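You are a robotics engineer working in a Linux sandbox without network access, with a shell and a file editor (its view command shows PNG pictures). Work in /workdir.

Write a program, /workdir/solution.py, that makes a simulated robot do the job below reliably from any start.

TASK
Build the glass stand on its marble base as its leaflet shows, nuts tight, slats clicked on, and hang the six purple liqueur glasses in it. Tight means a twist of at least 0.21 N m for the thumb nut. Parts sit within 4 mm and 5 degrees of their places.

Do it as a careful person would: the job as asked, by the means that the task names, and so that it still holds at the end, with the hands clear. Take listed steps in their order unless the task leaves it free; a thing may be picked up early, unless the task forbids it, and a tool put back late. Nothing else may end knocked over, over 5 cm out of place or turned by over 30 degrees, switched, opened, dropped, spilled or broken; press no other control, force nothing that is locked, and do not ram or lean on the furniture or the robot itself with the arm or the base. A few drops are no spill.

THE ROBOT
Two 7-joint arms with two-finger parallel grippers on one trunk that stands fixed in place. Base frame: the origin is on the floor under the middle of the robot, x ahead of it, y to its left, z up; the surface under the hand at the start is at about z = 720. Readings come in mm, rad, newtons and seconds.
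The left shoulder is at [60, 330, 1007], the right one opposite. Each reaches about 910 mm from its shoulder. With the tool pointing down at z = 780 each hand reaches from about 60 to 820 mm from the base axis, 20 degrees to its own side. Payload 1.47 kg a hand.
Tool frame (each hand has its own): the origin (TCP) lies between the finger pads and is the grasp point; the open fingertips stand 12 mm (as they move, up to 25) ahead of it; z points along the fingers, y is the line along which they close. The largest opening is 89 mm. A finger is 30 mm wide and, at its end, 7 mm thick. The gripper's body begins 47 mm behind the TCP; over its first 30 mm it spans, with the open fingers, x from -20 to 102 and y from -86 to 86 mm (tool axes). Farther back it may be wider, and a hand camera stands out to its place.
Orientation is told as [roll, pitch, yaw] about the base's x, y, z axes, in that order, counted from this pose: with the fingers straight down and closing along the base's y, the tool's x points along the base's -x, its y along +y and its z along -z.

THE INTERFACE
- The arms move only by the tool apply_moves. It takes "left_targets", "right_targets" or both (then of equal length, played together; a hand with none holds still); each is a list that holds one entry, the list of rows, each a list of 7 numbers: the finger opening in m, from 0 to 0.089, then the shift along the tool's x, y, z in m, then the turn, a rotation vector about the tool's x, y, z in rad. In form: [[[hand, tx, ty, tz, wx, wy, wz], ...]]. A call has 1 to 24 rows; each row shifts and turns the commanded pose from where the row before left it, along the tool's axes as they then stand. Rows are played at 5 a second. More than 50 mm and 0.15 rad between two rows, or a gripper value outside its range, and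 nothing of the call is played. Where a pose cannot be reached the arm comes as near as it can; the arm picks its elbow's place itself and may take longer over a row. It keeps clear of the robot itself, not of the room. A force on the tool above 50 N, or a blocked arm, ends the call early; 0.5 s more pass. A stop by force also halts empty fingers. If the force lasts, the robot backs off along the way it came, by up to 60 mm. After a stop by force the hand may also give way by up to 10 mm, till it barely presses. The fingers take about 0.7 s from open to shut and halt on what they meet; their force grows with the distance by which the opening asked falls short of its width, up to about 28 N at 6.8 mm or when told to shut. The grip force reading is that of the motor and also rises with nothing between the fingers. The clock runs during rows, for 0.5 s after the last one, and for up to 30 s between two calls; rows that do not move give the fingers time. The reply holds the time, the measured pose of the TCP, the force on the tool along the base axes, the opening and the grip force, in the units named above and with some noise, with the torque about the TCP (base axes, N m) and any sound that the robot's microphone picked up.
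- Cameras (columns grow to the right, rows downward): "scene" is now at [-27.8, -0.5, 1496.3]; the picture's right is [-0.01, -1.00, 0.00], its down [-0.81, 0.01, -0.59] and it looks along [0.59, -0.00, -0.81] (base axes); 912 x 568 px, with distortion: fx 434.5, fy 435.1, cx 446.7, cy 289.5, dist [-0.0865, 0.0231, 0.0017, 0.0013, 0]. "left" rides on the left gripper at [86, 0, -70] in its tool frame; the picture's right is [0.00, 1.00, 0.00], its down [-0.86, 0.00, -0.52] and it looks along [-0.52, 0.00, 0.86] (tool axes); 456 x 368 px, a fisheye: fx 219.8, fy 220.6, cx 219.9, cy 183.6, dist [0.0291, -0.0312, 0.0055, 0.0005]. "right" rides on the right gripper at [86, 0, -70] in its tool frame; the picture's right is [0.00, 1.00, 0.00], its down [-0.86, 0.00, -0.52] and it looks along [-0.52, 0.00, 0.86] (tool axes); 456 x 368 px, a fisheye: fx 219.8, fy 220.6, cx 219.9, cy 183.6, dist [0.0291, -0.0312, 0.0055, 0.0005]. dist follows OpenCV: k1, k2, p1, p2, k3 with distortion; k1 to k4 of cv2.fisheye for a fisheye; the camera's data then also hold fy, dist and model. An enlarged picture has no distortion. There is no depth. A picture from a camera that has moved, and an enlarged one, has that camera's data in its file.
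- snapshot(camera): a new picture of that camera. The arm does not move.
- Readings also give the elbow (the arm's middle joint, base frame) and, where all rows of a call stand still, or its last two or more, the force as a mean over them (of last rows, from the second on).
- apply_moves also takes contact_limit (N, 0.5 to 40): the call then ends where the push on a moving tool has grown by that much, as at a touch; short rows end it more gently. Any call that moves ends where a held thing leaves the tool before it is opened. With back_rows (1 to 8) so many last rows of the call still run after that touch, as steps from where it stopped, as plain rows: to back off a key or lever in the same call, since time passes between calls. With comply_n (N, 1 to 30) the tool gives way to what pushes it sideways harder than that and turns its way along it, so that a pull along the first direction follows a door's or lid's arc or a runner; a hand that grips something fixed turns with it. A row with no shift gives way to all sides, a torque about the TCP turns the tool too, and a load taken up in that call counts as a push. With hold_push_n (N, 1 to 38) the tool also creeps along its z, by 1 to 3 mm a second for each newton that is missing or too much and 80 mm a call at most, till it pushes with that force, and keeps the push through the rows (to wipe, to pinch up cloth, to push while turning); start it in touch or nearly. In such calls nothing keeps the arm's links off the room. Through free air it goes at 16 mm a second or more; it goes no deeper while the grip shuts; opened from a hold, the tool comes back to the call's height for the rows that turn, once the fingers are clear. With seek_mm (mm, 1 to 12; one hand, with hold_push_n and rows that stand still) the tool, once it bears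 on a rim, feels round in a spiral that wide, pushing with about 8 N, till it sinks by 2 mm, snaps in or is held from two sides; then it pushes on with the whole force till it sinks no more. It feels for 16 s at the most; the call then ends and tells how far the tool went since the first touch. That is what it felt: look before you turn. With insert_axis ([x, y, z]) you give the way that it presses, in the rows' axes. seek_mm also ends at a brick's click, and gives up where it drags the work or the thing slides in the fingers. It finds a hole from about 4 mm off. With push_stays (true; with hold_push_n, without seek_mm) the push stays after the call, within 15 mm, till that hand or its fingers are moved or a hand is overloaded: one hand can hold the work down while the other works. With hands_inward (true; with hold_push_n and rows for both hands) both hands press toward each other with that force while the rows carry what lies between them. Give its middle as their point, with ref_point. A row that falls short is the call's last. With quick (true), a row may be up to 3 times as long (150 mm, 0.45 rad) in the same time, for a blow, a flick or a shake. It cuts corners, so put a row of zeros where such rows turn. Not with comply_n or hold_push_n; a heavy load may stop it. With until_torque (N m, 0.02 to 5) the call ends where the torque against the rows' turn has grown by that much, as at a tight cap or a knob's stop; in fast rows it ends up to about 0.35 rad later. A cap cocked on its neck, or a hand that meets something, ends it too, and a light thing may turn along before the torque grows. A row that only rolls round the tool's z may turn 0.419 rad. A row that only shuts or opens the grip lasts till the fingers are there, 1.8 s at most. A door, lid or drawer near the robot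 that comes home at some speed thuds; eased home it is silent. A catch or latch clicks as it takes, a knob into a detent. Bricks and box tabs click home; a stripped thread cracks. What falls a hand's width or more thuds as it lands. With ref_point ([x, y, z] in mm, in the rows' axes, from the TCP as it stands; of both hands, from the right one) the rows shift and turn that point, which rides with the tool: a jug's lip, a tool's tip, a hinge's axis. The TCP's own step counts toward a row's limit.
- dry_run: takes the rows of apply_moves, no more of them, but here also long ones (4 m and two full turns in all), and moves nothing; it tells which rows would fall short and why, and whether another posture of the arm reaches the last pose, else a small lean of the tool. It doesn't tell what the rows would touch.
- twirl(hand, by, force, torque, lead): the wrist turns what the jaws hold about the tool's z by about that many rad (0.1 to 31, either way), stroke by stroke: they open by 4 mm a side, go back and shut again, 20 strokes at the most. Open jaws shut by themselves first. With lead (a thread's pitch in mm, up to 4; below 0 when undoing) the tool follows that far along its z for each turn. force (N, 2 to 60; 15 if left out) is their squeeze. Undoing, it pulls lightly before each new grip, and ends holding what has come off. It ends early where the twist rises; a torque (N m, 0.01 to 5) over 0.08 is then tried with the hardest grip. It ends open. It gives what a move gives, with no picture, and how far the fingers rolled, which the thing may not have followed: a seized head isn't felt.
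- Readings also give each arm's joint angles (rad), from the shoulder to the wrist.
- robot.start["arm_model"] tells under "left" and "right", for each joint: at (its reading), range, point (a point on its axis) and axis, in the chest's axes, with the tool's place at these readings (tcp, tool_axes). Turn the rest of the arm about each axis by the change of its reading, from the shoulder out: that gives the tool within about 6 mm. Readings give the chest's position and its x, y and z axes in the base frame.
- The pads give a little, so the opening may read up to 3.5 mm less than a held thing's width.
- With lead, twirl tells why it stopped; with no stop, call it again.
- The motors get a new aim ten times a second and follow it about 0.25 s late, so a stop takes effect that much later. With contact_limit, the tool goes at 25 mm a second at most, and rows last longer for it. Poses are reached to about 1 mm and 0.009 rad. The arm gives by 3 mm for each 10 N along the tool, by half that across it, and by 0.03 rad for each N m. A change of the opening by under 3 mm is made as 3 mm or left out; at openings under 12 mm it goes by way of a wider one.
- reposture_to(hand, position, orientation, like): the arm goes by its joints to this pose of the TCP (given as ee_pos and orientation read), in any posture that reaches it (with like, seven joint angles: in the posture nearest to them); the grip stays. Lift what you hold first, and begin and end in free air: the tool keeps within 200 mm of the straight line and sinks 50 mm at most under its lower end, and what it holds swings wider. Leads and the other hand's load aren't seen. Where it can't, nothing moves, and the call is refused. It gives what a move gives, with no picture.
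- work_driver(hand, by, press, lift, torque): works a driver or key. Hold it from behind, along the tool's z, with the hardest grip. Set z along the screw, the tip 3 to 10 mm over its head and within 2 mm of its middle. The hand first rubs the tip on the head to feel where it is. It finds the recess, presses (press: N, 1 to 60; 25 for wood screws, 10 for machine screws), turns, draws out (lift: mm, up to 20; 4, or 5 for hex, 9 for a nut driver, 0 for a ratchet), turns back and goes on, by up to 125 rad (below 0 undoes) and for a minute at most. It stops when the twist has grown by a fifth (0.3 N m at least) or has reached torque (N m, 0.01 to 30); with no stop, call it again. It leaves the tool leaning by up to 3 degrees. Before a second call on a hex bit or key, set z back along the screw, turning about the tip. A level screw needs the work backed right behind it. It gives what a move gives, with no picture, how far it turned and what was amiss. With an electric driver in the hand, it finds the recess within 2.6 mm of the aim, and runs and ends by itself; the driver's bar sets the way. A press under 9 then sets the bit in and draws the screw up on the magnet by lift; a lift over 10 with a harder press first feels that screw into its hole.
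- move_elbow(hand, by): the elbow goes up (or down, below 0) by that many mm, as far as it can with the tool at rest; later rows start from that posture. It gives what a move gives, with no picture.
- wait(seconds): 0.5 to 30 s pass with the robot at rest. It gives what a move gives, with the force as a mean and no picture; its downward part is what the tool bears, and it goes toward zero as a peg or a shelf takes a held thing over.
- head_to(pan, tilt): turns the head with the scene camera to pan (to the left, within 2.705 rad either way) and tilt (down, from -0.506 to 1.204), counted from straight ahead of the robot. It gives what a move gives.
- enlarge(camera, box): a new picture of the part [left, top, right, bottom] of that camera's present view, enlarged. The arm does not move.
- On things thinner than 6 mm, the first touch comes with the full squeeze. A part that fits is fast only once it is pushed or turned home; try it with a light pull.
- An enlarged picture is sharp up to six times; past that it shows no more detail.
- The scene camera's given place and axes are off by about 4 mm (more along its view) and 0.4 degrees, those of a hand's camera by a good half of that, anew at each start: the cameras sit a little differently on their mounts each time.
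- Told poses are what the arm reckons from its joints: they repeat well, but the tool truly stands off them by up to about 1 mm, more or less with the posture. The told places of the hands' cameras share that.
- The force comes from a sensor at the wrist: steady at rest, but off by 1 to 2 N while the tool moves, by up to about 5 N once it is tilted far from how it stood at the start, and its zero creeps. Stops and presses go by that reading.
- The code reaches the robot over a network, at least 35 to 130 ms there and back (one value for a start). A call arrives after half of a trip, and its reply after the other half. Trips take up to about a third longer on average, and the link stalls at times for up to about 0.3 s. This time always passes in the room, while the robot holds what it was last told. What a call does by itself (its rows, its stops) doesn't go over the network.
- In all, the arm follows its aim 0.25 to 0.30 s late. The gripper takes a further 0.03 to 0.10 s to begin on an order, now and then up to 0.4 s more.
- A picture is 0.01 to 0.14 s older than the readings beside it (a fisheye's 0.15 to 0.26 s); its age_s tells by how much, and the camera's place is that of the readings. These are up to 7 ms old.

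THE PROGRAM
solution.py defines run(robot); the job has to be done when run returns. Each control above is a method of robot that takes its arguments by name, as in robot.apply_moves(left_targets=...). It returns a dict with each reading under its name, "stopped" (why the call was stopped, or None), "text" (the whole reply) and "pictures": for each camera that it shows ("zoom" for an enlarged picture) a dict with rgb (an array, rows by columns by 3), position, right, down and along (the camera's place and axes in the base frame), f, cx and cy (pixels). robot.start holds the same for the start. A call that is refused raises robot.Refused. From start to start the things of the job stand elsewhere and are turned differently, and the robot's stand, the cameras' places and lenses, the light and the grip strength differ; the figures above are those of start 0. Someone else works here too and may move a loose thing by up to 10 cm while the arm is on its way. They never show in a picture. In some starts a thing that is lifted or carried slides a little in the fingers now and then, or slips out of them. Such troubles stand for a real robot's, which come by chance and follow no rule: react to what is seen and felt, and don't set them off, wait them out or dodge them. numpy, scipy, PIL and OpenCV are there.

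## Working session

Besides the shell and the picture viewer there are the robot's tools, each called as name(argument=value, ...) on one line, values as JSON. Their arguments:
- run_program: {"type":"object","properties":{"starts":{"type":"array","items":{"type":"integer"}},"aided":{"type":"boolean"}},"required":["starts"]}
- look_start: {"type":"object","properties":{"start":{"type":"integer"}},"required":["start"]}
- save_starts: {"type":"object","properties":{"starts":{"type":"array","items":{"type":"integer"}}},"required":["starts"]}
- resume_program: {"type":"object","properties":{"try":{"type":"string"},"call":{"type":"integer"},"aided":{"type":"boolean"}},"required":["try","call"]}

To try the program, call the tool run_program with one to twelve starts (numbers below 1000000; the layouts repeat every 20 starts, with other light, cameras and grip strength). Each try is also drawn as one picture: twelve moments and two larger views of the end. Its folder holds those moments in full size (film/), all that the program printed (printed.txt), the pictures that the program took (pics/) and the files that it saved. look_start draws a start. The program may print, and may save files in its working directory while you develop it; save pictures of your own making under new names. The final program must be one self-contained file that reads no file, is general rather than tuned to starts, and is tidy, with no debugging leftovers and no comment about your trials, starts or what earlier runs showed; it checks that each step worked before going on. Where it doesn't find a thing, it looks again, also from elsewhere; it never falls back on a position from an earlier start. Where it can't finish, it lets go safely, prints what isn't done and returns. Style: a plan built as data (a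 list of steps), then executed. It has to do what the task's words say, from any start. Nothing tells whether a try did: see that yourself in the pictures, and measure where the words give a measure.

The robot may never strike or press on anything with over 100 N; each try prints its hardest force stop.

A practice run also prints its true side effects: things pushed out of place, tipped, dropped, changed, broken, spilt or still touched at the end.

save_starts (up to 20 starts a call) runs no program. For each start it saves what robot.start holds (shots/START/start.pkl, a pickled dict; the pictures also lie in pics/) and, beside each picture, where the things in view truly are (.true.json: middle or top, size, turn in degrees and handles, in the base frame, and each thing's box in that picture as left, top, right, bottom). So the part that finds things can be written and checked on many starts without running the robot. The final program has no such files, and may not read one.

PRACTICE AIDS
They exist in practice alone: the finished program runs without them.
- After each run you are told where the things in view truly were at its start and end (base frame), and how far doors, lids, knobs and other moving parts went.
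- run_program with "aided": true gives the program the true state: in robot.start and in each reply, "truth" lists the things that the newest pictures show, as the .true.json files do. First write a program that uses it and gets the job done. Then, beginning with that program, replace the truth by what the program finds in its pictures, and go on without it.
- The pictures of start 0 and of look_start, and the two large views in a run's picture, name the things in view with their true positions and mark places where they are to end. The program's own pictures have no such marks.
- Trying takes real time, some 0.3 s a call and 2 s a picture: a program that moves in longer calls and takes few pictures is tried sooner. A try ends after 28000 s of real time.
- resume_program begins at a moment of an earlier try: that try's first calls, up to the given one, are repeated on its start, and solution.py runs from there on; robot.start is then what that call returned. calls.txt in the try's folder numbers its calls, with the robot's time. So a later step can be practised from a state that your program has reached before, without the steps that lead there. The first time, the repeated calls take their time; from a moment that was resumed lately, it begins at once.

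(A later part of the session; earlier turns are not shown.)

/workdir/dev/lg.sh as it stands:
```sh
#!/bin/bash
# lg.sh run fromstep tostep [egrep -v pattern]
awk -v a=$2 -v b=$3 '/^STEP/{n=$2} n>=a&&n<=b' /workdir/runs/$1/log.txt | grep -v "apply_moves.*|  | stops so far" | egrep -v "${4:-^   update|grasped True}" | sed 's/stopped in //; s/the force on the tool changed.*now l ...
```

run_program(starts=[90,91,92,93,94,95,96,97,98,99,82,88])

```text
start 90: the program ran to its end; ended at 1505 s after 925 calls; force stops 0; side effects: none; picture: runs/031_start90/film.png
truly, at the start (base frame, mm): 
truly, at the end (base frame, mm): marble base middle [512.0, -57.0, 740.0], turned -89.0 degrees; square post middle [630.0, -55.0, 811.0], turned 179.0 degrees; square post middle [394.0, -60.0, 811.0], turned 180.0 degrees; cross beam middle [513.0, -57.0, 868.0], turned 91.0 degrees; purple liqueur glass middle [460.0, -11.0, 826.0], turned 69.0 degrees; purple liqueur glass middle [566.0, -104.0, 826.0], turned 69.0 degrees; purple liqueur glass middle [514.0, -104.0, 826.0], turned 68.0 degrees; purple liqueur glass middle [512.0, -9.0, 826.0], turned 69.0 degrees; purple liqueur glass middle [563.0, -8.0, 826.0], turned 61.0 degrees; purple liqueur glass middle [462.0, -108.0, 826.0], turned 72.0 degrees; thumb nut middle [630.0, -55.0, 877.0], turned -23.0 degrees; thumb nut middle [394.0, -60.0, 877.0], turned 156.0 degrees; hanger slat middle [487.0, -58.0, 881.0], turned -89.0 degrees; hanger slat middle [591.0, -56.0, 881.0], turned 92.0 degrees; hanger slat middle [539.0, -57.0, 881.0], turned 91.0 degrees; hanger slat middle [435.0, -59.0, 881.0], turned 91.0 degrees
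Trying to bring the base within reach: the base did not follow.
Trying to stand the near post in its socket: the post slipped out of the fingers.
Trying to click on slat 4: the slat slipped out of the fingers.
The stand is built and the six glasses hang in it.
END call 925 t 1505 real 1806

start 91: the program ran to its end; ended at 1105 s after 763 calls; force stops 0; side effects: none; picture: runs/031_start91/film.png
truly, at the start (base frame, mm): 
truly, at the end (base frame, mm): marble base middle [448.0, 130.0, 740.0], turned -95.0 degrees; square post middle [331.0, 140.0, 811.0], turned 173.0 degrees; square post middle [566.0, 120.0, 811.0], turned 173.0 degrees; cross beam middle [449.0, 130.0, 868.0], turned -95.0 degrees; purple liqueur glass middle [497.0, 77.0, 826.0], turned -4.0 degrees; purple liqueur glass middle [445.0, 81.0, 826.0], turned -1.0 degrees; purple liqueur glass middle [393.0, 86.0, 826.0], turned 7.0 degrees; purple liqueur glass middle [505.0, 172.0, 826.0], turned -139.0 degrees; purple liqueur glass middle [453.0, 177.0, 826.0], turned -117.0 degrees; purple liqueur glass middle [402.0, 182.0, 826.0], turned 26.0 degrees; thumb nut middle [331.0, 140.0, 877.0], turned 120.0 degrees; thumb nut middle [566.0, 120.0, 877.0], turned 30.0 degrees; hanger slat middle [423.0, 132.0, 881.0], turned -95.0 degrees; hanger slat middle [527.0, 123.0, 881.0], turned -95.0 degrees; hanger slat middle [475.0, 127.0, 881.0], turned -95.0 degrees; hanger slat middle [371.0, 136.0, 881.0], turned -94.0 degrees
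The stand is built and the six glasses hang in it.
END call 763 t 1105 real 1437

start 92: the program ran to its end; ended at 1268 s after 821 calls; force stops 0; side effects: none; picture: runs/031_start92/film.png
truly, at the start (base frame, mm): 
truly, at the end (base frame, mm): 
Trying to set the far nut on its stud: the nut slipped out of the fingers.
Trying to set the far nut on its stud: the lying nut slipped out of the fingers.
Trying to click on slat 3: the slat slipped out of the fingers.
Trying to click on slat 4: no loose slat is to be seen.
Trying to click on slat 4: no loose slat is to be seen.
Trying to click on slat 4: no loose slat is to be seen.
Trying to click on slat 4: no loose slat is to be seen.
Trying to click on slat 4: no loose slat is to be seen.
Not done: click on slat 4; hang glass 1 on the right; hang glass 2 on the right; hang glass 3 on the right; hang glass 1 on the left; hang glass 2 on the left; hang glass 3 on the left; check the glasses.
END call 821 t 1268 real 1476

start 93: the program ran to its end; ended at 1144 s after 768 calls; force stops 0; side effects: none; picture: runs/031_start93/film.png
truly, at the start (base frame, mm): 
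truly, at the end (base frame, mm): marble base middle [518.0, 104.0, 740.0], turned -86.0 degrees; square post middle [401.0, 97.0, 811.0], turned -178.0 degrees; square post middle [636.0, 112.0, 811.0], turned -178.0 degrees; cross beam middle [519.0, 104.0, 868.0], turned 94.0 degrees; purple liqueur glass middle [523.0, 58.0, 826.0], turned 29.0 degrees; purple liqueur glass middle [471.0, 53.0, 826.0], turned 84.0 degrees; purple liqueur glass middle [575.0, 59.0, 826.0], turned 86.0 degrees; purple liqueur glass middle [516.0, 152.0, 826.0], turned 26.0 degrees; purple liqueur glass middle [464.0, 148.0, 826.0], turned 33.0 degrees; purple liqueur glass middle [568.0, 156.0, 826.0], turned 79.0 degrees; thumb nut middle [636.0, 112.0, 877.0], turned 70.0 degrees; thumb nut middle [401.0, 97.0, 877.0], turned 103.0 degrees; hanger slat middle [597.0, 110.0, 881.0], turned 94.0 degrees; hanger slat middle [493.0, 102.0, 881.0], turned -86.0 degrees; hanger slat middle [545.0, 106.0, 881.0], turned -86.0 degrees; hanger slat middle [441.0, 99.0, 881.0], turned 94.0 degrees
The stand is built and the six glasses hang in it.
END call 768 t 1144 real 1442

start 94: the program ran to its end; ended at 1225 s after 836 calls; force stops 0; side effects: none; picture: runs/031_start94/film.png
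truly, at the start (base frame, mm): 
truly, at the end (base frame, mm): marble base middle [500.0, -14.0, 740.0], turned -92.0 degrees; square post middle [619.0, -18.0, 811.0], turned 177.0 degrees; square post middle [382.0, -11.0, 811.0], turned -93.0 degrees; cross beam middle [501.0, -15.0, 868.0], turned -91.0 degrees; purple liqueur glass middle [552.0, -64.0, 826.0], turned 88.0 degrees; purple liqueur glass middle [500.0, -63.0, 826.0], turned -1.0 degrees; purple liqueur glass middle [448.0, -63.0, 826.0], turned 22.0 degrees; purple liqueur glass middle [555.0, 32.0, 826.0], turned 66.0 degrees; purple liqueur glass middle [502.0, 33.0, 826.0], turned 55.0 degrees; purple liqueur glass middle [450.0, 35.0, 826.0], turned 55.0 degrees; thumb nut middle [619.0, -18.0, 877.0], turned 5.0 degrees; thumb nut middle [382.0, -11.0, 877.0], turned 156.0 degrees; hanger slat middle [527.0, -15.0, 881.0], turned 89.0 degrees; hanger slat middle [475.0, -14.0, 881.0], turned 89.0 degrees; hanger slat middle [423.0, -13.0, 881.0], turned -91.0 degrees; hanger slat middle [579.0, -16.0, 881.0], turned -91.0 degrees
Trying to click on slat 2: the slat slipped out of the fingers.
The stand is built and the six glasses hang in it.
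END call 836 t 1225 real 1521

start 95: the program ran to its end; ended at 1155 s after 760 calls; force stops 0; side effects: none; picture: runs/031_start95/film.png
truly, at the start (base frame, mm): 
truly, at the end (base frame, mm): marble base middle [430.0, 21.0, 740.0], turned -89.0 degrees; square post middle [548.0, 23.0, 811.0], turned -91.0 degrees; square post middle [312.0, 20.0, 811.0], turned 179.0 degrees; cross beam middle [430.0, 21.0, 868.0], turned -89.0 degrees; purple liqueur glass middle [483.0, -26.0, 826.0], turned -21.0 degrees; purple liqueur glass middle [432.0, -29.0, 826.0], turned -21.0 degrees; purple liqueur glass middle [380.0, -28.0, 826.0], turned 0.0 degrees; purple liqueur glass middle [378.0, 67.0, 826.0], turned 45.0 degrees; purple liqueur glass middle [430.0, 68.0, 826.0], turned 46.0 degrees; purple liqueur glass middle [482.0, 69.0, 826.0], turned 69.0 degrees; thumb nut middle [312.0, 20.0, 877.0], turned -55.0 degrees; thumb nut middle [548.0, 23.0, 877.0], turned -84.0 degrees; hanger slat middle [508.0, 22.0, 881.0], turned -89.0 degrees; hanger slat middle [456.0, 21.0, 881.0], turned 91.0 degrees; hanger slat middle [352.0, 20.0, 881.0], turned 91.0 degrees; hanger slat middle [404.0, 21.0, 881.0], turned 91.0 degrees
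The arm keeps its posture.
The stand is built and the six glasses hang in it.
END call 760 t 1155 real 1468

start 96: the program ran to its end; ended at 1146 s after 757 calls; force stops 0; side effects: none; picture: runs/031_start96/film.png
truly, at the start (base frame, mm): 
truly, at the end (base frame, mm): marble base middle [424.0, -20.0, 740.0], turned -90.0 degrees; square post middle [306.0, -20.0, 811.0], turned 178.0 degrees; square post middle [542.0, -20.0, 811.0], turned 88.0 degrees; cross beam middle [425.0, -20.0, 868.0], turned -90.0 degrees; purple liqueur glass middle [372.0, -68.0, 826.0], turned 22.0 degrees; purple liqueur glass middle [476.0, -69.0, 826.0], turned 9.0 degrees; purple liqueur glass middle [425.0, -68.0, 826.0], turned 24.0 degrees; purple liqueur glass middle [476.0, 27.0, 826.0], turned 69.0 degrees; purple liqueur glass middle [424.0, 28.0, 826.0], turned 74.0 degrees; purple liqueur glass middle [373.0, 28.0, 826.0], turned 67.0 degrees; thumb nut middle [542.0, -20.0, 877.0], turned -24.0 degrees; thumb nut middle [306.0, -20.0, 877.0], turned -85.0 degrees; hanger slat middle [347.0, -21.0, 881.0], turned 90.0 degrees; hanger slat middle [503.0, -20.0, 881.0], turned 90.0 degrees; hanger slat middle [451.0, -20.0, 881.0], turned 90.0 degrees; hanger slat middle [399.0, -20.0, 881.0], turned 90.0 degrees
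The stand is built and the six glasses hang in it.
END call 757 t 1146 real 1429

start 97: the program ran to its end; ended at 1147 s after 783 calls; force stops 0; side effects: none; picture: runs/031_start97/film.png
truly, at the start (base frame, mm): 
truly, at the end (base frame, mm): marble base middle [499.0, 48.0, 740.0], turned -90.0 degrees; square post middle [381.0, 48.0, 811.0], turned 178.0 degrees; square post middle [618.0, 47.0, 811.0], turned -92.0 degrees; cross beam middle [500.0, 47.0, 868.0], turned -90.0 degrees; purple liqueur glass middle [552.0, -1.0, 826.0], turned 116.0 degrees; purple liqueur glass middle [500.0, -2.0, 826.0], turned -21.0 degrees; purple liqueur glass middle [449.0, -1.0, 826.0], turned -1.0 degrees; purple liqueur glass middle [552.0, 95.0, 826.0], turned 84.0 degrees; purple liqueur glass middle [448.0, 96.0, 826.0], turned 46.0 degrees; purple liqueur glass middle [500.0, 94.0, 826.0], turned 66.0 degrees; thumb nut middle [381.0, 48.0, 877.0], turned 97.0 degrees; thumb nut middle [618.0, 47.0, 877.0], turned -145.0 degrees; hanger slat middle [578.0, 47.0, 881.0], turned 89.0 degrees; hanger slat middle [526.0, 47.0, 881.0], turned -90.0 degrees; hanger slat middle [422.0, 47.0, 881.0], turned 90.0 degrees; hanger slat middle [474.0, 47.0, 881.0], turned -90.0 degrees
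Trying to lay the beam on the studs: the beam slipped out of the fingers.
Trying to click on slat 4: the slat slipped out of the fingers.
The stand is built and the six glasses hang in it.
END call 783 t 1147 real 1482

start 98: the program ran to its end; ended at 1252 s after 782 calls; force stops 0; side effects: none; picture: runs/031_start98/film.png
truly, at the start (base frame, mm): 
truly, at the end (base frame, mm): marble base middle [477.0, -27.0, 740.0], turned -84.0 degrees; square post middle [594.0, -15.0, 811.0], turned -176.0 degrees; square post middle [359.0, -38.0, 811.0], turned -176.0 degrees; cross beam middle [478.0, -27.0, 868.0], turned -84.0 degrees; purple liqueur glass middle [432.0, -80.0, 826.0], turned -45.0 degrees; purple liqueur glass middle [483.0, -75.0, 826.0], turned 27.0 degrees; purple liqueur glass middle [535.0, -70.0, 826.0], turned 54.0 degrees; purple liqueur glass middle [525.0, 27.0, 826.0], turned 52.0 degrees; purple liqueur glass middle [421.0, 16.0, 826.0], turned 61.0 degrees; purple liqueur glass middle [473.0, 20.0, 826.0], turned 59.0 degrees; thumb nut middle [594.0, -15.0, 877.0], turned -168.0 degrees; thumb nut middle [359.0, -38.0, 877.0], turned 41.0 degrees; hanger slat middle [400.0, -35.0, 881.0], turned 96.0 degrees; hanger slat middle [555.0, -19.0, 881.0], turned 96.0 degrees; hanger slat middle [504.0, -24.0, 881.0], turned 96.0 degrees; hanger slat middle [452.0, -29.0, 881.0], turned -84.0 degrees
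The stand is built and the six glasses hang in it.
END call 782 t 1252 real 1565

start 99: the program ran to its end; ended at 776 s after 476 calls; force stops 0; side effects: none; picture: runs/031_start99/film.png
truly, at the start (base frame, mm): 
truly, at the end (base frame, mm): 
Trying to set the near nut on its stud: the nut does not sit in the fingers as it should.
Trying to set the near nut on its stud: the nut slipped out of the fingers.
Trying to set the near nut on its stud: no loose nut is to be seen.
Trying to set the near nut on its stud: no loose nut is to be seen.
Trying to set the near nut on its stud: no loose nut is to be seen.
Not done: set the near nut on its stud; tighten the near nut; click on slat 1; click on slat 2; click on slat 3; click on slat 4; hang glass 1 on the right; hang glass 2 on the right; hang glass 3 on the right; hang glass 1 on the left; hang glass 2 on the left; hang glass 3 on the left; check the glasses.
END call 476 t 776 real 929

start 82: the program ran to its end; ended at 1153 s after 786 calls; force stops 0; side effects: none; picture: runs/031_start82/film.png
truly, at the start (base frame, mm): 
truly, at the end (base frame, mm): marble base middle [419.0, 69.0, 740.0], turned -90.0 degrees; square post middle [301.0, 68.0, 811.0], turned 179.0 degrees; square post middle [537.0, 70.0, 811.0], turned 179.0 degrees; cross beam middle [420.0, 69.0, 868.0], turned -89.0 degrees; purple liqueur glass middle [368.0, 20.0, 826.0], turned 47.0 degrees; purple liqueur glass middle [471.0, 118.0, 826.0], turned 35.0 degrees; purple liqueur glass middle [420.0, 20.0, 826.0], turned 56.0 degrees; purple liqueur glass middle [419.0, 117.0, 826.0], turned 70.0 degrees; purple liqueur glass middle [367.0, 115.0,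 826.0], turned 50.0 degrees; purple liqueur glass middle [472.0, 23.0, 826.0], turned 37.0 degrees; thumb nut middle [301.0, 68.0, 877.0], turned -143.0 degrees; thumb nut middle [537.0, 70.0, 877.0], turned -55.0 degrees; hanger slat middle [498.0, 70.0, 881.0], turned -90.0 degrees; hanger slat middle [446.0, 69.0, 881.0], turned -90.0 degrees; hanger slat middle [394.0, 69.0, 881.0], turned -89.0 degrees; hanger slat middle [342.0, 68.0, 881.0], turned -90.0 degrees
The arm keeps its posture.
The stand is built and the six glasses hang in it.
END call 786 t 1153 real 1474

start 88: the program ran to its end; ended at 1140 s after 767 calls; force stops 0; side effects: none; picture: runs/031_start88/film.png
truly, at the start (base frame, mm): 
truly, at the end (base frame, mm): marble base middle [451.0, 70.0, 740.0], turned -89.0 degrees; square post middle [333.0, 68.0, 811.0], turned -90.0 degrees; square post middle [569.0, 72.0, 811.0], turned 89.0 degrees; cross beam middle [451.0, 69.0, 868.0], turned -89.0 degrees; purple liqueur glass middle [504.0, 21.0, 826.0], turned 13.0 degrees; purple liqueur glass middle [452.0, 21.0, 826.0], turned -20.0 degrees; purple liqueur glass middle [401.0, 21.0, 826.0], turned 1.0 degrees; purple liqueur glass middle [399.0, 115.0, 826.0], turned 55.0 degrees; purple liqueur glass middle [450.0, 116.0, 826.0], turned 50.0 degrees; purple liqueur glass middle [503.0, 118.0, 826.0], turned 43.0 degrees; thumb nut middle [569.0, 72.0, 877.0], turned 126.0 degrees; thumb nut middle [332.0, 68.0, 877.0], turned -51.0 degrees; hanger slat middle [477.0, 69.0, 881.0], turned -89.0 degrees; hanger slat middle [529.0, 70.0, 881.0], turned -89.0 degrees; hanger slat middle [425.0, 68.0, 881.0], turned -89.0 degrees; hanger slat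 middle [373.0, 68.0, 881.0], turned 91.0 degrees
The stand is built and the six glasses hang in it.
END call 767 t 1140 real 1460
```

```bash
cd /workdir; cp -r src data/src031; W=210 dev/lg.sh 031_start99 8 8 "^xx" | head -70
```

```text
STEP 8 set the near nut on its stud  call 251 t 392 real 559
   joints left [ 0.92  0.4  -0.56  1.67  0.23  1.14  2.15]
   update d43 g(415,251)85* g(494,268)82* g(512,215)73* g(412,197)71* g(360,267)81 g(277,184)95 n(564,220)88* s(386,-151)88 s(301,-130)82 s(450,-175)73 s(536,-183)96
   SET ASIDE glass (512.4 214.6|0)
   update d44 g(416,251)94* g(359,267)88* g(413,197)86* g(495,268)82* g(513,214)72* g(277,184)95 n(564,219)86* s(386,-151)88 s(301,-130)82 s(450,-175)73 s(536,-183)96
   grasp left glass (512.8 214.4|0) tool (512.8 214.4 843.2|0 0 1.571) room 19.3 play 9 wrist 1.82
   close (512.8 214.4|0) -> (512.7 214.4|0) q0.75 d45
   hold  (-0.3 .0 122.6|0.001 0 .002) -> (-0.9 -0.1 122.9|0.003 -.004 .002) q0.79 d46
   grasped True w 35.5
   update d47 g(359,267)100* g(495,268)85* g(412,197)83* g(416,251)65* g(277,184)95 n(563,220)88* s(386,-151)88 s(301,-130)82 s(450,-175)73 s(536,-183)96
   hold  (-0.9 -0.1 122.9|0.003 -.004 .002) -> (-1.0 0.1 123.0|0.002 -.004 .002) q0.87 d48
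      #280  cont=2.5 [420.7, 329.2, 842.8] F [1.4, -0.1, -0.4] w 35.5 | row 7 (left hand): TOUCH | 
   put down  (420.4 329.9 887.9|-.001 .001 0.787)
   update d49 g(495,269)89* g(421,330)86* g(359,267)100 g(412,197)83 g(416,251)65 g(277,184)95 n(565,220)55* s(386,-151)88 s(301,-130)82 s(450,-175)73 s(536,-183)96
   grasp left nut (565.0 220.3|0.207) tool (565.0 220.3 750.6|0 0 1.778) room 4.6 play 9 wrist 1.99
   close (565.0 220.3|0.207) -> (564.4 219.0|-0.116) q0.97 d50
   hold  (0.3 -0.5 30.5|0.007 .003 0) -> (0.0 0.5 30.9|0.006 .005 0) q0.95 d51
   grasped True w 28.1
      #300   [337.0, 86.3, 934.8] F [1.3, -0.3, 0.0] w 19.2 | row 1 (left hand): the held thing left the tool | 
   hold the nut does not sit in the fingers as it should (0.0 0.5 30.9|0.006 .005 0) -> (0.0 0.5 30.9|0.006 .005 0) q0.95 d52
Trying to set the near nut on its stud: the nut does not sit in the fingers as it should.
Trying to set the near nut on its stud: the nut slipped out of the fingers.
   locate True (455.3 84.9|-.022) -> (455.4 85.2|-.022) q0.82 d[53]
   locate True (455.4 85.2|-.022) -> (455.4 84.9|-.022) q0.76 d[54]
   update d55 g(413,198)97* g(495,269)92* g(421,330)91* g(278,185)90* g(416,252)88* g(359,268)84* l(706,29)64* l(709,-52)64* s(449,-175)94* s(536,-183)93* s(385,-151)87* s(300,-129)84*
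   update d56 g(413,198)97* g(495,269)92* g(278,185)89* g(416,252)88* g(360,268)82* g(421,330)91 l(707,29)72* l(709,-52)68* s(449,-175)95* s(536,-183)92* s(385,-151)87* s(300,-129)86*
   update d57 g(413,198)98* g(495,269)92* g(278,185)90* g(421,330)89* g(416,252)88* g(359,268)84* l(706,29)71* l(709,-52)62* s(449,-175)95 s(536,-183)92 s(385,-151)87 s(300,-129)86
   update d58 g(413,198)98 g(495,269)92 g(278,185)90 g(421,330)89 g(416,252)88 g(359,268)84 l(706,29)71 l(709,-52)62 s(449,-175)95 s(536,-183)92 s(385,-151)87 s(300,-129)86
   update d59 g(413,198)98 g(495,269)92 g(278,185)90 g(421,330)89 g(416,252)88 g(359,268)84 s(449,-175)95 s(536,-183)92 s(385,-151)87 s(300,-129)86
   SEARCH nut
   update d60 g(412,197)95* g(421,328)85* g(415,252)80* g(359,266)78* g(277,184)77* g(495,269)92 s(449,-175)95 s(536,-183)92 s(385,-151)87 s(300,-129)86
   update d61 g(421,329)94* g(494,269)88* g(412,198)77* g(415,252)70* g(359,266)78 g(277,184)77 s(449,-175)95 s(536,-183)92 s(385,-151)87 s(300,-129)86
   update d62 g(421,329)94 g(494,269)88 g(412,198)77 g(415,252)70 g(359,266)78 g(277,184)77 s(300,-129)95* s(385,-150)82* s(448,-174)69* s(536,-183)92
   update d63 g(421,329)94 g(494,269)88 g(412,198)77 g(415,252)70 g(359,266)78 g(277,184)77 s(534,-184)95* s(448,-176)93* s(385,-152)82* s(300,-129)95
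   update d64 g(359,266)91* g(415,251)90* g(278,184)84* g(421,329)94 g(494,269)88 g(412,198)77 s(534,-184)95 s(448,-176)93 s(385,-152)82 s(300,-129)95
   update d65 g(494,267)97* g(416,251)94* g(412,197)87* g(359,266)91 g(278,184)84 g(421,329)94 s(534,-184)95 s(448,-176)93 s(385,-152)82 s(300,-129)95
   update d66 g(494,267)98* g(421,329)94* g(415,251)93* g(359,267)74* g(412,197)87 g(278,184)84 s(534,-184)95 s(448,-176)93 s(385,-152)82 s(300,-129)95
   update d67 g(495,268)87* g(421,330)74* g(415,251)93 g(359,267)74 g(412,197)87 g(278,184)84 s(534,-184)95 s(448,-176)93 s(385,-152)82 s(300,-129)95
   update d68 g(495,268)87 g(421,330)74 g(415,251)93 g(359,267)74 g(412,197)87 g(278,184)84 s(299,-128)94* s(384,-149)86* s(448,-173)82* s(534,-184)95
   update d69 g(495,268)87 g(421,330)74 g(415,251)93 g(359,267)74 g(412,197)87 g(278,184)84 s(534,-183)94* s(448,-176)88* s(384,-152)72* s(299,-128)94
Trying to set the near nut on its stud: no loose nut is to be seen.
   locate True (455.4 84.9|-.022) -> (455.3 84.9|-.022) q0.83 d[70]
   locate True (455.3 84.9|-.022) -> (456.2 84.4|-.017) q0.74 d[71]
   update d72 g(413,197)97* g(495,268)92* g(421,329)91* g(278,184)91* g(416,251)90* g(359,267)83* s(451,-176)95* s(538,-183)92* s(387,-151)87* s(302,-130)84*
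   update d73 g(413,197)97* g(495,268)92* g(278,183)89* g(416,251)87* g(360,267)86* g(421,329)91 l(725,29)74* l(729,-52)68* s(452,-176)97* s(538,-183)93* s(387,-152)88* s(302,-130)86*
   update d74 g(413,197)98* g(495,268)93* g(421,329)90* g(278,183)88* g(416,251)87* g(359,266)86* l(724,29)72* l(730,-52)67* s(452,-176)97 s(538,-183)93 s(387,-152)88 s(302,-130)86
   update d75 g(413,197)98 g(495,268)93 g(421,329)90 g(278,183)88 g(416,251)87 g(359,266)86 s(452,-176)97 s(538,-183)93 s(387,-152)88 s(302,-130)86
   update d76 g(413,197)98 g(495,268)93 g(421,329)90 g(278,183)88 g(416,251)87 g(359,266)86 s(452,-176)97 s(538,-183)93 s(387,-152)88 s(302,-130)86
   SEARCH nut
   update d77 g(412,196)96* g(421,328)87* g(277,183)80* g(415,251)80* g(359,266)79* g(495,268)93 s(452,-176)97 s(538,-183)93 s(387,-152)88 s(302,-130)86
   update d78 g(421,329)94* g(494,268)89* g(412,197)77* g(415,251)70* g(277,183)80 g(359,266)79 s(452,-176)97 s(538,-183)93 s(387,-152)88 s(302,-130)86
   update d79 g(421,329)94 g(494,268)89 g(412,197)77 g(415,251)70 g(277,183)80 g(359,266)79 s(300,-129)94* s(449,-174)81* s(385,-150)80* s(538,-183)93
   update d80 g(421,329)94 g(494,268)89 g(412,197)77 g(415,251)70 g(277,183)80 g(359,266)79 s(535,-184)95* s(449,-176)92* s(385,-152)77* s(300,-129)94
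   update d81 g(415,251)91* g(359,266)89* g(277,184)85* g(421,329)94 g(494,268)89 g(412,197)77 s(535,-184)95 s(449,-176)92 s(385,-152)77 s(300,-129)94
   update d82 g(494,267)96* g(415,251)94* g(412,197)88* g(359,266)89 g(277,184)85 g(421,329)94 s(535,-184)95 s(449,-176)92 s(385,-152)77 s(300,-129)94
   update d83 g(494,267)98* g(415,251)94* g(421,329)93* g(359,267)75* g(412,197)88 g(277,184)85 s(535,-184)95 s(449,-176)92 s(385,-152)77 s(300,-129)94
   update d84 g(494,269)88* g(421,330)74* g(415,251)94 g(359,267)75 g(412,197)88 g(277,184)85 s(535,-184)95 s(449,-176)92 s(385,-152)77 s(300,-129)94
   update d85 g(494,269)88 g(421,330)74 g(415,251)94 g(359,267)75 g(412,197)88 g(277,184)85 s(299,-128)93* s(384,-150)86* s(448,-174)79* s(535,-184)95
   update d86 g(494,269)88 g(421,330)74 g(415,251)94 g(359,267)75 g(412,197)88 g(277,184)85 s(534,-183)92* s(448,-176)86* s(384,-152)73* s(299,-128)93
Trying to set the near nut on its stud: no loose nut is to be seen.
   locate True (456.2 84.4|-.017) -> (455.3 84.3|-.016) q0.83 d[87]
   locate True (455.3 84.3|-.016) -> (456.3 84.7|-.016) q0.79 d[88]
   update d89 g(414,197)97* g(496,269)93* g(422,329)92* g(279,184)90* g(417,252)89* g(360,267)86* l(745,22)68* l(756,-59)65* s(453,-175)95* s(539,-183)93* s(388,-151)87* s(303,-130)84*
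   update d90 g(414,197)97* g(496,269)93* g(279,184)90* g(417,252)86* g(360,267)86* g(422,329)92 l(745,22)67* l(753,-59)65* s(453,-175)97* s(539,-183)93* s(388,-151)90* s(303,-130)87*
   update d91 g(414,197)97* g(496,269)92* g(279,184)89* g(422,329)88* g(417,252)86* g(360,267)84* l(744,22)75* l(754,-59)67* s(453,-175)97 s(539,-183)93 s(388,-151)90 s(303,-130)87
   update d92 g(414,197)97 g(496,269)92 g(279,184)89 g(422,329)88 g(417,252)86 g(360,267)84 l(744,22)75 s(453,-175)97 s(539,-183)93 s(388,-151)90 s(303,-130)87
   update d93 g(414,197)97 g(496,269)92 g(279,184)89 g(422,329)88 g(417,252)86 g(360,267)84 s(453,-175)97 s(539,-183)93 s(388,-151)90 s(303,-130)87
   SEARCH nut
   update d94 g(412,197)95* g(421,328)91* g(415,252)85* g(359,266)80* g(277,184)74* g(496,269)92 s(453,-175)97 s(539,-183)93 s(388,-151)90 s(303,-130)87
   update d95 g(421,329)94* g(494,268)89* g(412,197)76* g(415,252)69* g(359,266)80 g(277,184)74 s(453,-175)97 s(539,-183)93 s(388,-151)90 s(303,-130)87
```

```bash
cd /workdir; W=210 dev/lg.sh 031_start92 6 6 "^xx" | head -60; W=210 dev/lg.sh 031_start92 11 13 "^xx" | head -70
```

```text
STEP 6 set the far nut on its stud  call 166 t 258 real 333
   joints right [ 0.32  0.36  0.3   1.73 -0.12  1.08 -2.53]
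   update d39 g(527,189)97* g(581,95)92* g(426,113)89* g(515,98)85* g(700,161)79 g(692,97)94 n(428,245)94* n(511,269)86* s(425,-230)88 s(553,-274)87 s(683,-250)87 s(618,-267)73
   grasp left nut (427.9 244.8|0.169) tool (427.9 244.8 750.6|0 0 0.693) room 30.7 play 9 wrist 0.92
   close (427.9 244.8|0.169) -> (427.9 245.3|0.238) q0.99 d40
   hold  (0.6 0.5 30.1|0 0 -.003) -> (0.8 0.3 30.4|0 0 -.003) q1.00 d41
   grasped True w 27.9
      #187   [427.8, 246.3, 881.4] F [0.2, 0.1, 0.3] w 18.9 | row 6 (left hand): the held thing left the tool | 
Trying to set the far nut on its stud: the nut slipped out of the fingers.
   locate True (529.5 -25.6|0.039) -> (530.2 -24.8|0.041) q0.92 d[42]
   locate True (530.2 -24.8|0.041) -> (529.5 -25.0|0.041) q0.92 d[43]
   update d44 g(700,162)99* g(526,190)99* g(426,115)95* g(691,97)93* g(581,97)86* g(515,100)84* l(372,256)77* l(839,-214)72* l(819,-292)66* n(510,270)90* s(619,-266)88* s(554,-273)88* s(684,-248)86* s(426,-230)
   update d45 g(426,114)96* g(691,97)95* g(515,100)85* g(581,96)84* g(700,162)99 g(526,190)99 l(838,-214)74* l(818,-292)61* l(372,256)77 n(510,270)90 s(684,-248)94* s(619,-266)94* s(554,-273)89* s(426,-230)87*
   update d46 g(700,161)99* g(526,190)99* g(426,114)96* g(691,96)94* g(581,96)86* g(515,99)85* l(838,-214)73* l(818,-292)68* n(510,270)93* n(381,261)82* s(684,-249)95* s(619,-266)94 s(554,-273)89 s(426,-230)87
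   update d47 g(426,115)90* g(700,161)99 g(526,190)99 g(691,96)94 g(581,96)86 g(515,99)85 l(503,272)68* l(838,-214)73 l(818,-292)68 n(382,263)88* s(684,-249)95 s(619,-266)94 s(554,-273)89 s(426,-230)87
   update d48 g(426,115)90 g(700,161)99 g(526,190)99 g(691,96)94 g(581,96)86 g(515,99)85 l(503,272)68 l(838,-214)73 l(818,-292)68 s(684,-249)95 s(619,-266)94 s(554,-273)89 s(426,-230)87 u(384,263)71*
   update d49 g(426,114)85* g(527,189)82* g(700,161)99 g(691,96)94 g(581,96)86 g(515,99)85 l(510,269)80* l(818,-292)68 n(381,261)84* s(684,-249)95 s(619,-266)94 s(554,-273)89 s(426,-230)87
   update d50 g(426,114)85 g(527,189)82 g(700,161)99 g(691,96)94 g(581,96)86 g(515,99)85 l(510,269)80 l(818,-292)68 s(684,-249)95 s(619,-266)94 s(554,-273)89 s(426,-230)87 u(384,263)72*
   grasp left upturned nut (383.9 263.3|-.023) tool (377.1 259.6 750.3|0.250 -0.456 0.501) room 15.8 play 9 wrist 0.72
   close (383.9 263.3|-.023) -> (383.5 262.6|-.049) q0.80 d51
   hold  (8.5 -0.7 30.5|-.004 0.520 3.141) -> (8.7 -0.4 30.2|-.003 0.506 3.141) q0.83 d52
   grasped True w 27.9
      #224   [380.3, 248.1, 930.0] F [-3.1, 1.2, -0.4] w 23.7 |  | heard: thud
   put down the lying nut slipped out of the fingers (380.4 247.9 930.2|0.535 -0.918 -2.618)
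Trying to set the far nut on its stud: the lying nut slipped out of the fingers.
   locate True (529.5 -25.0|0.041) -> (529.8 -25.0|0.041) q0.92 d[53]
      #232 reposture_to  [453.1, -12.7, 1018.6] F [-0.1, 0.1, 0.1] w 36.9 |  | 
   UNWIND [ 453.  -13. 1019.] [ 2.71 -0.74 -1.54  1.66 -0.73  1.52 -1.94] -> [ 0.31  0.16  0.44  1.71 -0.07  1.29 -2.38]
   locate True (529.8 -25.0|0.041) -> (529.4 -25.0|0.041) q0.92 d[54]
   update d55 g(699,162)99* g(526,190)99* g(426,115)94* g(691,97)93* g(581,97)86* g(515,100)84* l(840,-214)70* l(818,-292)66* n(510,270)90* n(394,232)86* s(618,-266)89* s(554,-273)88* s(684,-248)86* s(426,-230)
   update d56 g(426,114)95* g(691,96)93* g(515,100)86* g(581,96)84* g(699,162)99 g(526,190)99 l(839,-214)73* l(818,-292)65* n(510,270)90 n(394,232)86 s(683,-249)96* s(618,-266)93* s(554,-273)89* s(426,-230)87*
   update d57 g(699,161)99* g(526,190)99* g(426,114)95* g(691,96)94* g(515,100)86* g(581,96)85* l(838,-214)73* l(818,-292)70* n(510,270)93* n(394,232)91* s(683,-249)94* s(618,-266)93 s(554,-273)89 s(426,-230)87
   update d58 g(515,99)84* g(426,114)81* g(699,161)99 g(526,190)99 g(691,96)94 g(581,96)85 l(838,-214)73 l(818,-292)70 n(395,232)93* n(511,270)85* s(683,-249)94 s(618,-266)93 s(554,-273)89 s(426,-230)87
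   update d59 g(515,99)84 g(426,114)81 g(699,161)99 g(526,190)99 g(691,96)94 g(581,96)85 l(838,-214)73 l(818,-292)70 n(395,232)85* n(511,270)85 s(683,-249)94 s(618,-266)93 s(554,-273)89 s(426,-230)87
   grasp left nut (394.9 232.4|-.057) tool (394.9 232.4 750.6|0 0 0.466) room 36.2 play 9 wrist 0.75
   close (394.9 232.4|-.057) -> (394.7 232.0|-.059) q1.00 d60
   hold  (-0.3 -0.7 30.9|0.002 .002 -.001) -> (0.1 -0.1 31.4|0.002 .002 -.001) q1.00 d61
   grasped True w 27.9
   hold  (0.1 -0.1 31.4|0.002 .002 -.001) -> (-.0 0.1 31.3|0.002 .002 -.001) q1.00 d62
   locate True (529.4 -25.0|0.041) -> (530.2 -25.2|0.040) q0.95 d[63]
   hold  (-.0 0.1 31.3|0.002 .002 -.001) -> (0.0 -0.1 31.1|0.002 0 -.001) q1.00 d64
   aim  (530.2 -25.2|0.040) -> (529.9 -25.4|0.040) q0.98 d[65]
      #268  cont=4 [648.6, -20.2, 908.3] F [-0.4, -0.2, 0.5] w 27.9 | row 6 (left hand): TOUCH | 
      #269  hold=4 [648.7, -20.5, 908.2] F [-1.0, 0.2, 3.1] w 27.9 |  | 
   seated  (648.7 -20.5 908.2|-.002 -.002 .044) home (647.8 -20.6 901.1|0.002 0 .039)
STEP 11 click on slat 2  call 470 t 765 real 970
   joints right [ 0.18  0.61  0.47  1.33 -0.28  1.26 -2.51]
   update d84 g(527,189)69 g(515,99)84 g(426,114)81 g(699,161)99 g(691,96)94 g(581,96)85 s(686,-249)94* s(556,-273)84* s(621,-266)77*
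   grasp right slat (686.3 -248.5|3.063) tool (686.3 -248.5 754.3|0 0 3.063) room 26.9 play 9 wrist 3.35
   close (686.3 -248.5|3.063) -> (685.8 -249.2|3.063) q0.96 d85
   hold  (0.4 0.2 34.0|0.001 0 .009) -> (0.3 0.1 34.0|0.003 -.001 .007) q0.86 d86
   grasped True w 24.0
   hold  (0.3 0.1 34.0|0.003 -.001 .007) -> (-.0 0.1 34.0|0.004 0 .003) q0.88 d87
   locate True (529.5 -26.2|0.040) -> (529.5 -26.0|0.041) q0.89 d[88]
   hold  (-.0 0.1 34.0|0.004 0 .003) -> (0.2 -0.1 34.2|0.004 .001 .002) q0.90 d89
   aim  (529.5 -26.0|0.041) -> (530.0 -26.3|0.040) q0.92 d[90]
      #505  cont=4 [555.8, -25.0, 905.1] F [0.3, -0.4, 0.5] w 24.0 | row 8 (right hand): TOUCH | 
      #506  hold=12 [556.3, -24.6, 903.8] F [-4.0, -2.3, 12.5] w 24.0 |  | heard: snap
   seated  (556.3 -24.6 903.8|0 -.005 .045) home (556.1 -25.3 904.2|0.004 -.001 .042)
   measure (555.9 -25.3 870.0|0 0 .040) -> (556.2 -25.4 869.8|0.001 .005 .046) q0.96 d[91]
STEP 12 click on slat 3  call 510 t 820 real 1031
   joints right [ 0.16  0.43  0.48  1.6  -0.22  1.16 -2.5 ]
   update d92 g(527,189)69 g(515,99)84 g(426,114)81 g(699,161)99 g(691,96)94 g(581,96)85 s(621,-266)95* s(556,-272)82*
   grasp right slat (620.7 -265.6|0.079) tool (620.7 -265.6 754.3|0 0 -3.063) room 26.9 play 9 wrist 3.18
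   close (620.7 -265.6|0.079) -> (620.0 -266.3|0.079) q0.91 d93
   hold  (0.5 .0 34.0|0.002 .004 0) -> (0.4 -0.2 34.0|0.004 .004 0) q0.90 d94
   grasped True w 24.0
      #524   [619.3, -266.5, 876.9] F [0.2, 0.1, -0.2] w 15.3 | row 5 (right hand): the held thing left the tool | 
Trying to click on slat 3: the slat slipped out of the fingers.
   locate True (530.0 -26.3|0.040) -> (529.7 -25.4|0.039) q0.93 d[95]
   locate True (529.7 -25.4|0.039) -> (528.9 -26.2|0.038) q0.86 d[96]
   update d97 g(699,160)99* g(525,189)99* g(425,114)95* g(690,96)93* g(580,96)86* g(514,99)84* s(553,-274)88*
   update d98 g(425,114)95* g(690,95)94* g(514,99)86* g(580,95)85* g(699,160)99 g(525,189)99 s(553,-274)89*
   update d99 g(699,160)99* g(525,189)98* g(425,114)95* g(690,95)94* g(514,99)86* g(580,95)85* s(553,-274)89
   update d100 g(699,160)99 g(525,189)98 g(425,114)95 g(690,95)94 g(514,99)86 g(580,95)85 s(556,-273)93*
   update d101 g(699,160)99 g(525,189)98 g(425,114)95 g(690,95)94 g(514,99)86 g(580,95)85 s(555,-273)76*
   grasp right slat (555.5 -273.0|-.001) tool (555.5 -273.0 754.3|0 0 3.141) room 47.9 play 9 wrist 3.26
   close (555.5 -273.0|-.001) -> (555.5 -273.3|-.001) q0.98 d102
   hold  (0.3 .0 34.0|0 .004 .001) -> (-0.2 -.0 34.5|0.001 -.014 .001) q0.91 d103
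   grasped True w 24.0
   hold  (-0.2 -.0 34.5|0.001 -.014 .001) -> (0.3 -0.2 34.4|0.001 .013 .002) q0.88 d104
   locate True (528.9 -26.2|0.038) -> (528.9 -26.4|0.038) q0.86 d[105]
   hold  (0.3 -0.2 34.4|0.001 .013 .002) -> (0.2 -0.1 34.3|0 .012 .002) q0.92 d106
   aim  (528.9 -26.4|0.038) -> (529.9 -26.5|0.039) q0.88 d[107]
      #562  cont=4 [503.5, -27.3, 905.6] F [0.1, -0.1, 0.8] w 24.0 | row 8 (right hand): TOUCH | 
      #563  hold=12 [504.2, -26.7, 905.2] F [-2.0, -1.3, 10.7] w 24.0 |  | 
      #564  hold=20 [504.4, -26.0, 904.8] F [-6.2, -3.2, 19.3] w 24.0 |  | 
      #565  hold=29 [504.5, -25.6, 902.4] F [-9.9, -5.9, 29.7] w 24.0 |  | heard: snap
   seated  (504.5 -25.6 902.4|-.001 -.019 .045) home (503.6 -27.4 904.3|0.001 -.012 .042)
   measure (503.9 -27.5 870.0|0 0 .039) -> (504.2 -27.3 869.8|0.001 .004 .044) q0.98 d[108]
STEP 13 click on slat 4  call 569 t 912 real 1139
   joints right [ 0.5   0.25  0.12  1.84 -0.04  1.04 -2.56]
   SEARCH slat
   update d109 g(527,189)96* g(426,114)89* g(699,160)99 g(690,95)94 g(514,99)86 g(580,95)85
      #578 reposture_to  [560.3, 188.8, 1019.7] F [-0.7, -0.5, -0.8] w 88.8 |  | 
   UNWIND [ 560.  189. 1020.] [ 2.26 -0.78 -1.51  1.66 -0.78  1.55 -1.91] -> [-0.1   0.15  0.41  1.72 -0.07  1.28 -2.4 ]
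   update d110 g(701,161)86* g(692,96)82* g(525,190)80* g(581,95)78* g(515,99)73* g(426,114)89
   update d111 g(701,161)86 g(692,96)82 g(525,190)80 g(581,95)78 g(515,99)73 g(426,114)89
   update d112 g(701,161)86 g(692,96)82 g(525,190)80 g(581,95)78 g(515,99)73 g(426,114)89
   update d113 g(425,113)90* g(701,161)86 g(692,96)82 g(525,190)80 g(581,95)78 g(515,99)73
   update d114 g(700,161)98* g(692,96)95* g(514,100)89* g(580,96)80* g(425,113)90 g(525,190)80
   update d115 g(526,189)95* g(700,161)98 g(692,96)95 g(514,100)89 g(580,96)80 g(425,113)90
   update d116 g(700,161)91* g(526,189)81* g(692,96)95 g(514,100)89 g(580,96)80 g(425,113)90
   update d117 g(700,161)91 g(526,189)81 g(692,96)95 g(514,100)89 g(580,96)80 g(425,113)90
   update d118 g(700,161)91 g(526,189)81 g(692,96)95 g(514,100)89 g(580,96)80 g(425,113)90
Trying to click on slat 4: no loose slat is to be seen.
   locate True (529.9 -26.5|0.039) -> (529.4 -26.3|0.038) q0.92 d[119]
   locate True (529.4 -26.3|0.038) -> (529.1 -25.8|0.039) q0.90 d[120]
   update d121 g(698,161)99* g(525,189)99* g(425,114)95* g(690,96)93* g(580,96)85* g(514,99)84*
   update d122 g(425,114)95* g(690,96)94* g(514,99)86* g(580,96)85* g(698,161)99 g(525,189)99
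   update d123 g(698,161)99* g(525,189)98* g(425,114)96* g(690,96)94* g(514,99)86* g(580,96)84*
   SEARCH slat
   update d124 g(526,189)94* g(426,114)89* g(698,161)99 g(690,96)94 g(514,99)86 g(580,96)84
   update d125 g(701,161)89* g(692,96)83* g(581,95)78* g(526,190)76* g(515,99)70* g(426,114)89
   update d126 g(701,161)89 g(692,96)83 g(581,95)78 g(526,190)76 g(515,99)70 g(426,114)89
```

```bash
cd /workdir; cd runs; python ../dev/mont.py /tmp/m.png 3 031_start92/d097* 031_start92/d098* 031_start92/d100* 031_start99/d055* 031_start99/d052* 031_start99/d054*; cat ../dev/mont.py; grep -h "left the tool\|thud" 0{25,26,28,31}_*/log.txt | cut -c1-160
```

```text
import sys
from PIL import Image, ImageDraw
out=sys.argv[1]; cols=int(sys.argv[2]); fs=sys.argv[3:]
scale=1
if fs[0].startswith('x'): scale=float(fs[0][1:]); fs=fs[1:]
ims=[Image.open(f).convert('RGB') for f in fs]
if scale!=1: ims=[i.resize((int(i.width*scale),int(i.height*scale)),Image.LANCZOS) for i in ims]
w=max(i.width for i in ims); h=max(i.height for i in ims)
rows=(len(ims)+cols-1)//cols
W=Image.new('RGB',(w*cols,h*rows))
for k,i in enumerate(ims):
    ImageDraw.Draw(i).text((4,4),'/'.join(fs[k].split('/')[-3::2]),fill=(255,255,0))
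    W.paste(i,((k%cols)*w,(k//cols)*h))
W.save(out)
      #456   [473.4, -176.7, 925.7] F [0.1, 0.1, 0.3] w 15.2 | row 8 (right hand): the held thing left the tool | heard: thud
      #67   [617.1, 344.7, 860.3] F [0.2, 0.5, 0.4] w 15.1 | row 3 (left hand): the held thing left the tool | 
      #51   [458.2, 248.1, 860.1] F [0.1, -0.1, -0.4] w 14.8 | row 3 (left hand): the held thing left the tool | 
      #127   [381.7, -37.7, 842.1] F [0.1, -0.2, -0.4] w 14.8 | row 4 (right hand): the held thing left the tool | 
      #276   [289.7, 146.4, 846.9] F [0.7, 0.5, 0.0] w 18.3 | row 4 (left hand): the held thing left the tool | 
      #623   [708.8, -219.0, 784.3] F [0.0, -0.1, -0.2] w 14.4 | row 3 (right hand): the held thing left the tool | 
      #187   [427.8, 246.3, 881.4] F [0.2, 0.1, 0.3] w 18.9 | row 6 (left hand): the held thing left the tool | 
      #224   [380.3, 248.1, 930.0] F [-3.1, 1.2, -0.4] w 23.7 |  | heard: thud
      #524   [619.3, -266.5, 876.9] F [0.2, 0.1, -0.2] w 15.3 | row 5 (right hand): the held thing left the tool | 
      #438   [536.5, -283.9, 872.5] F [0.2, 1.0, -0.9] w 14.8 | row 5 (right hand): the held thing left the tool | 
      #113   [488.3, -67.9, 895.9] F [-0.3, 0.0, -0.4] w 15.3 | row 7 (right hand): the held thing left the tool | heard: thud
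      #480   [511.8, -190.0, 938.9] F [0.0, 0.0, -0.6] w 15.0 | row 5 (right hand): the held thing left the tool | heard: thud
      #300   [337.0, 86.3, 934.8] F [1.3, -0.3, 0.0] w 19.2 | row 1 (left hand): the held thing left the tool | 
```

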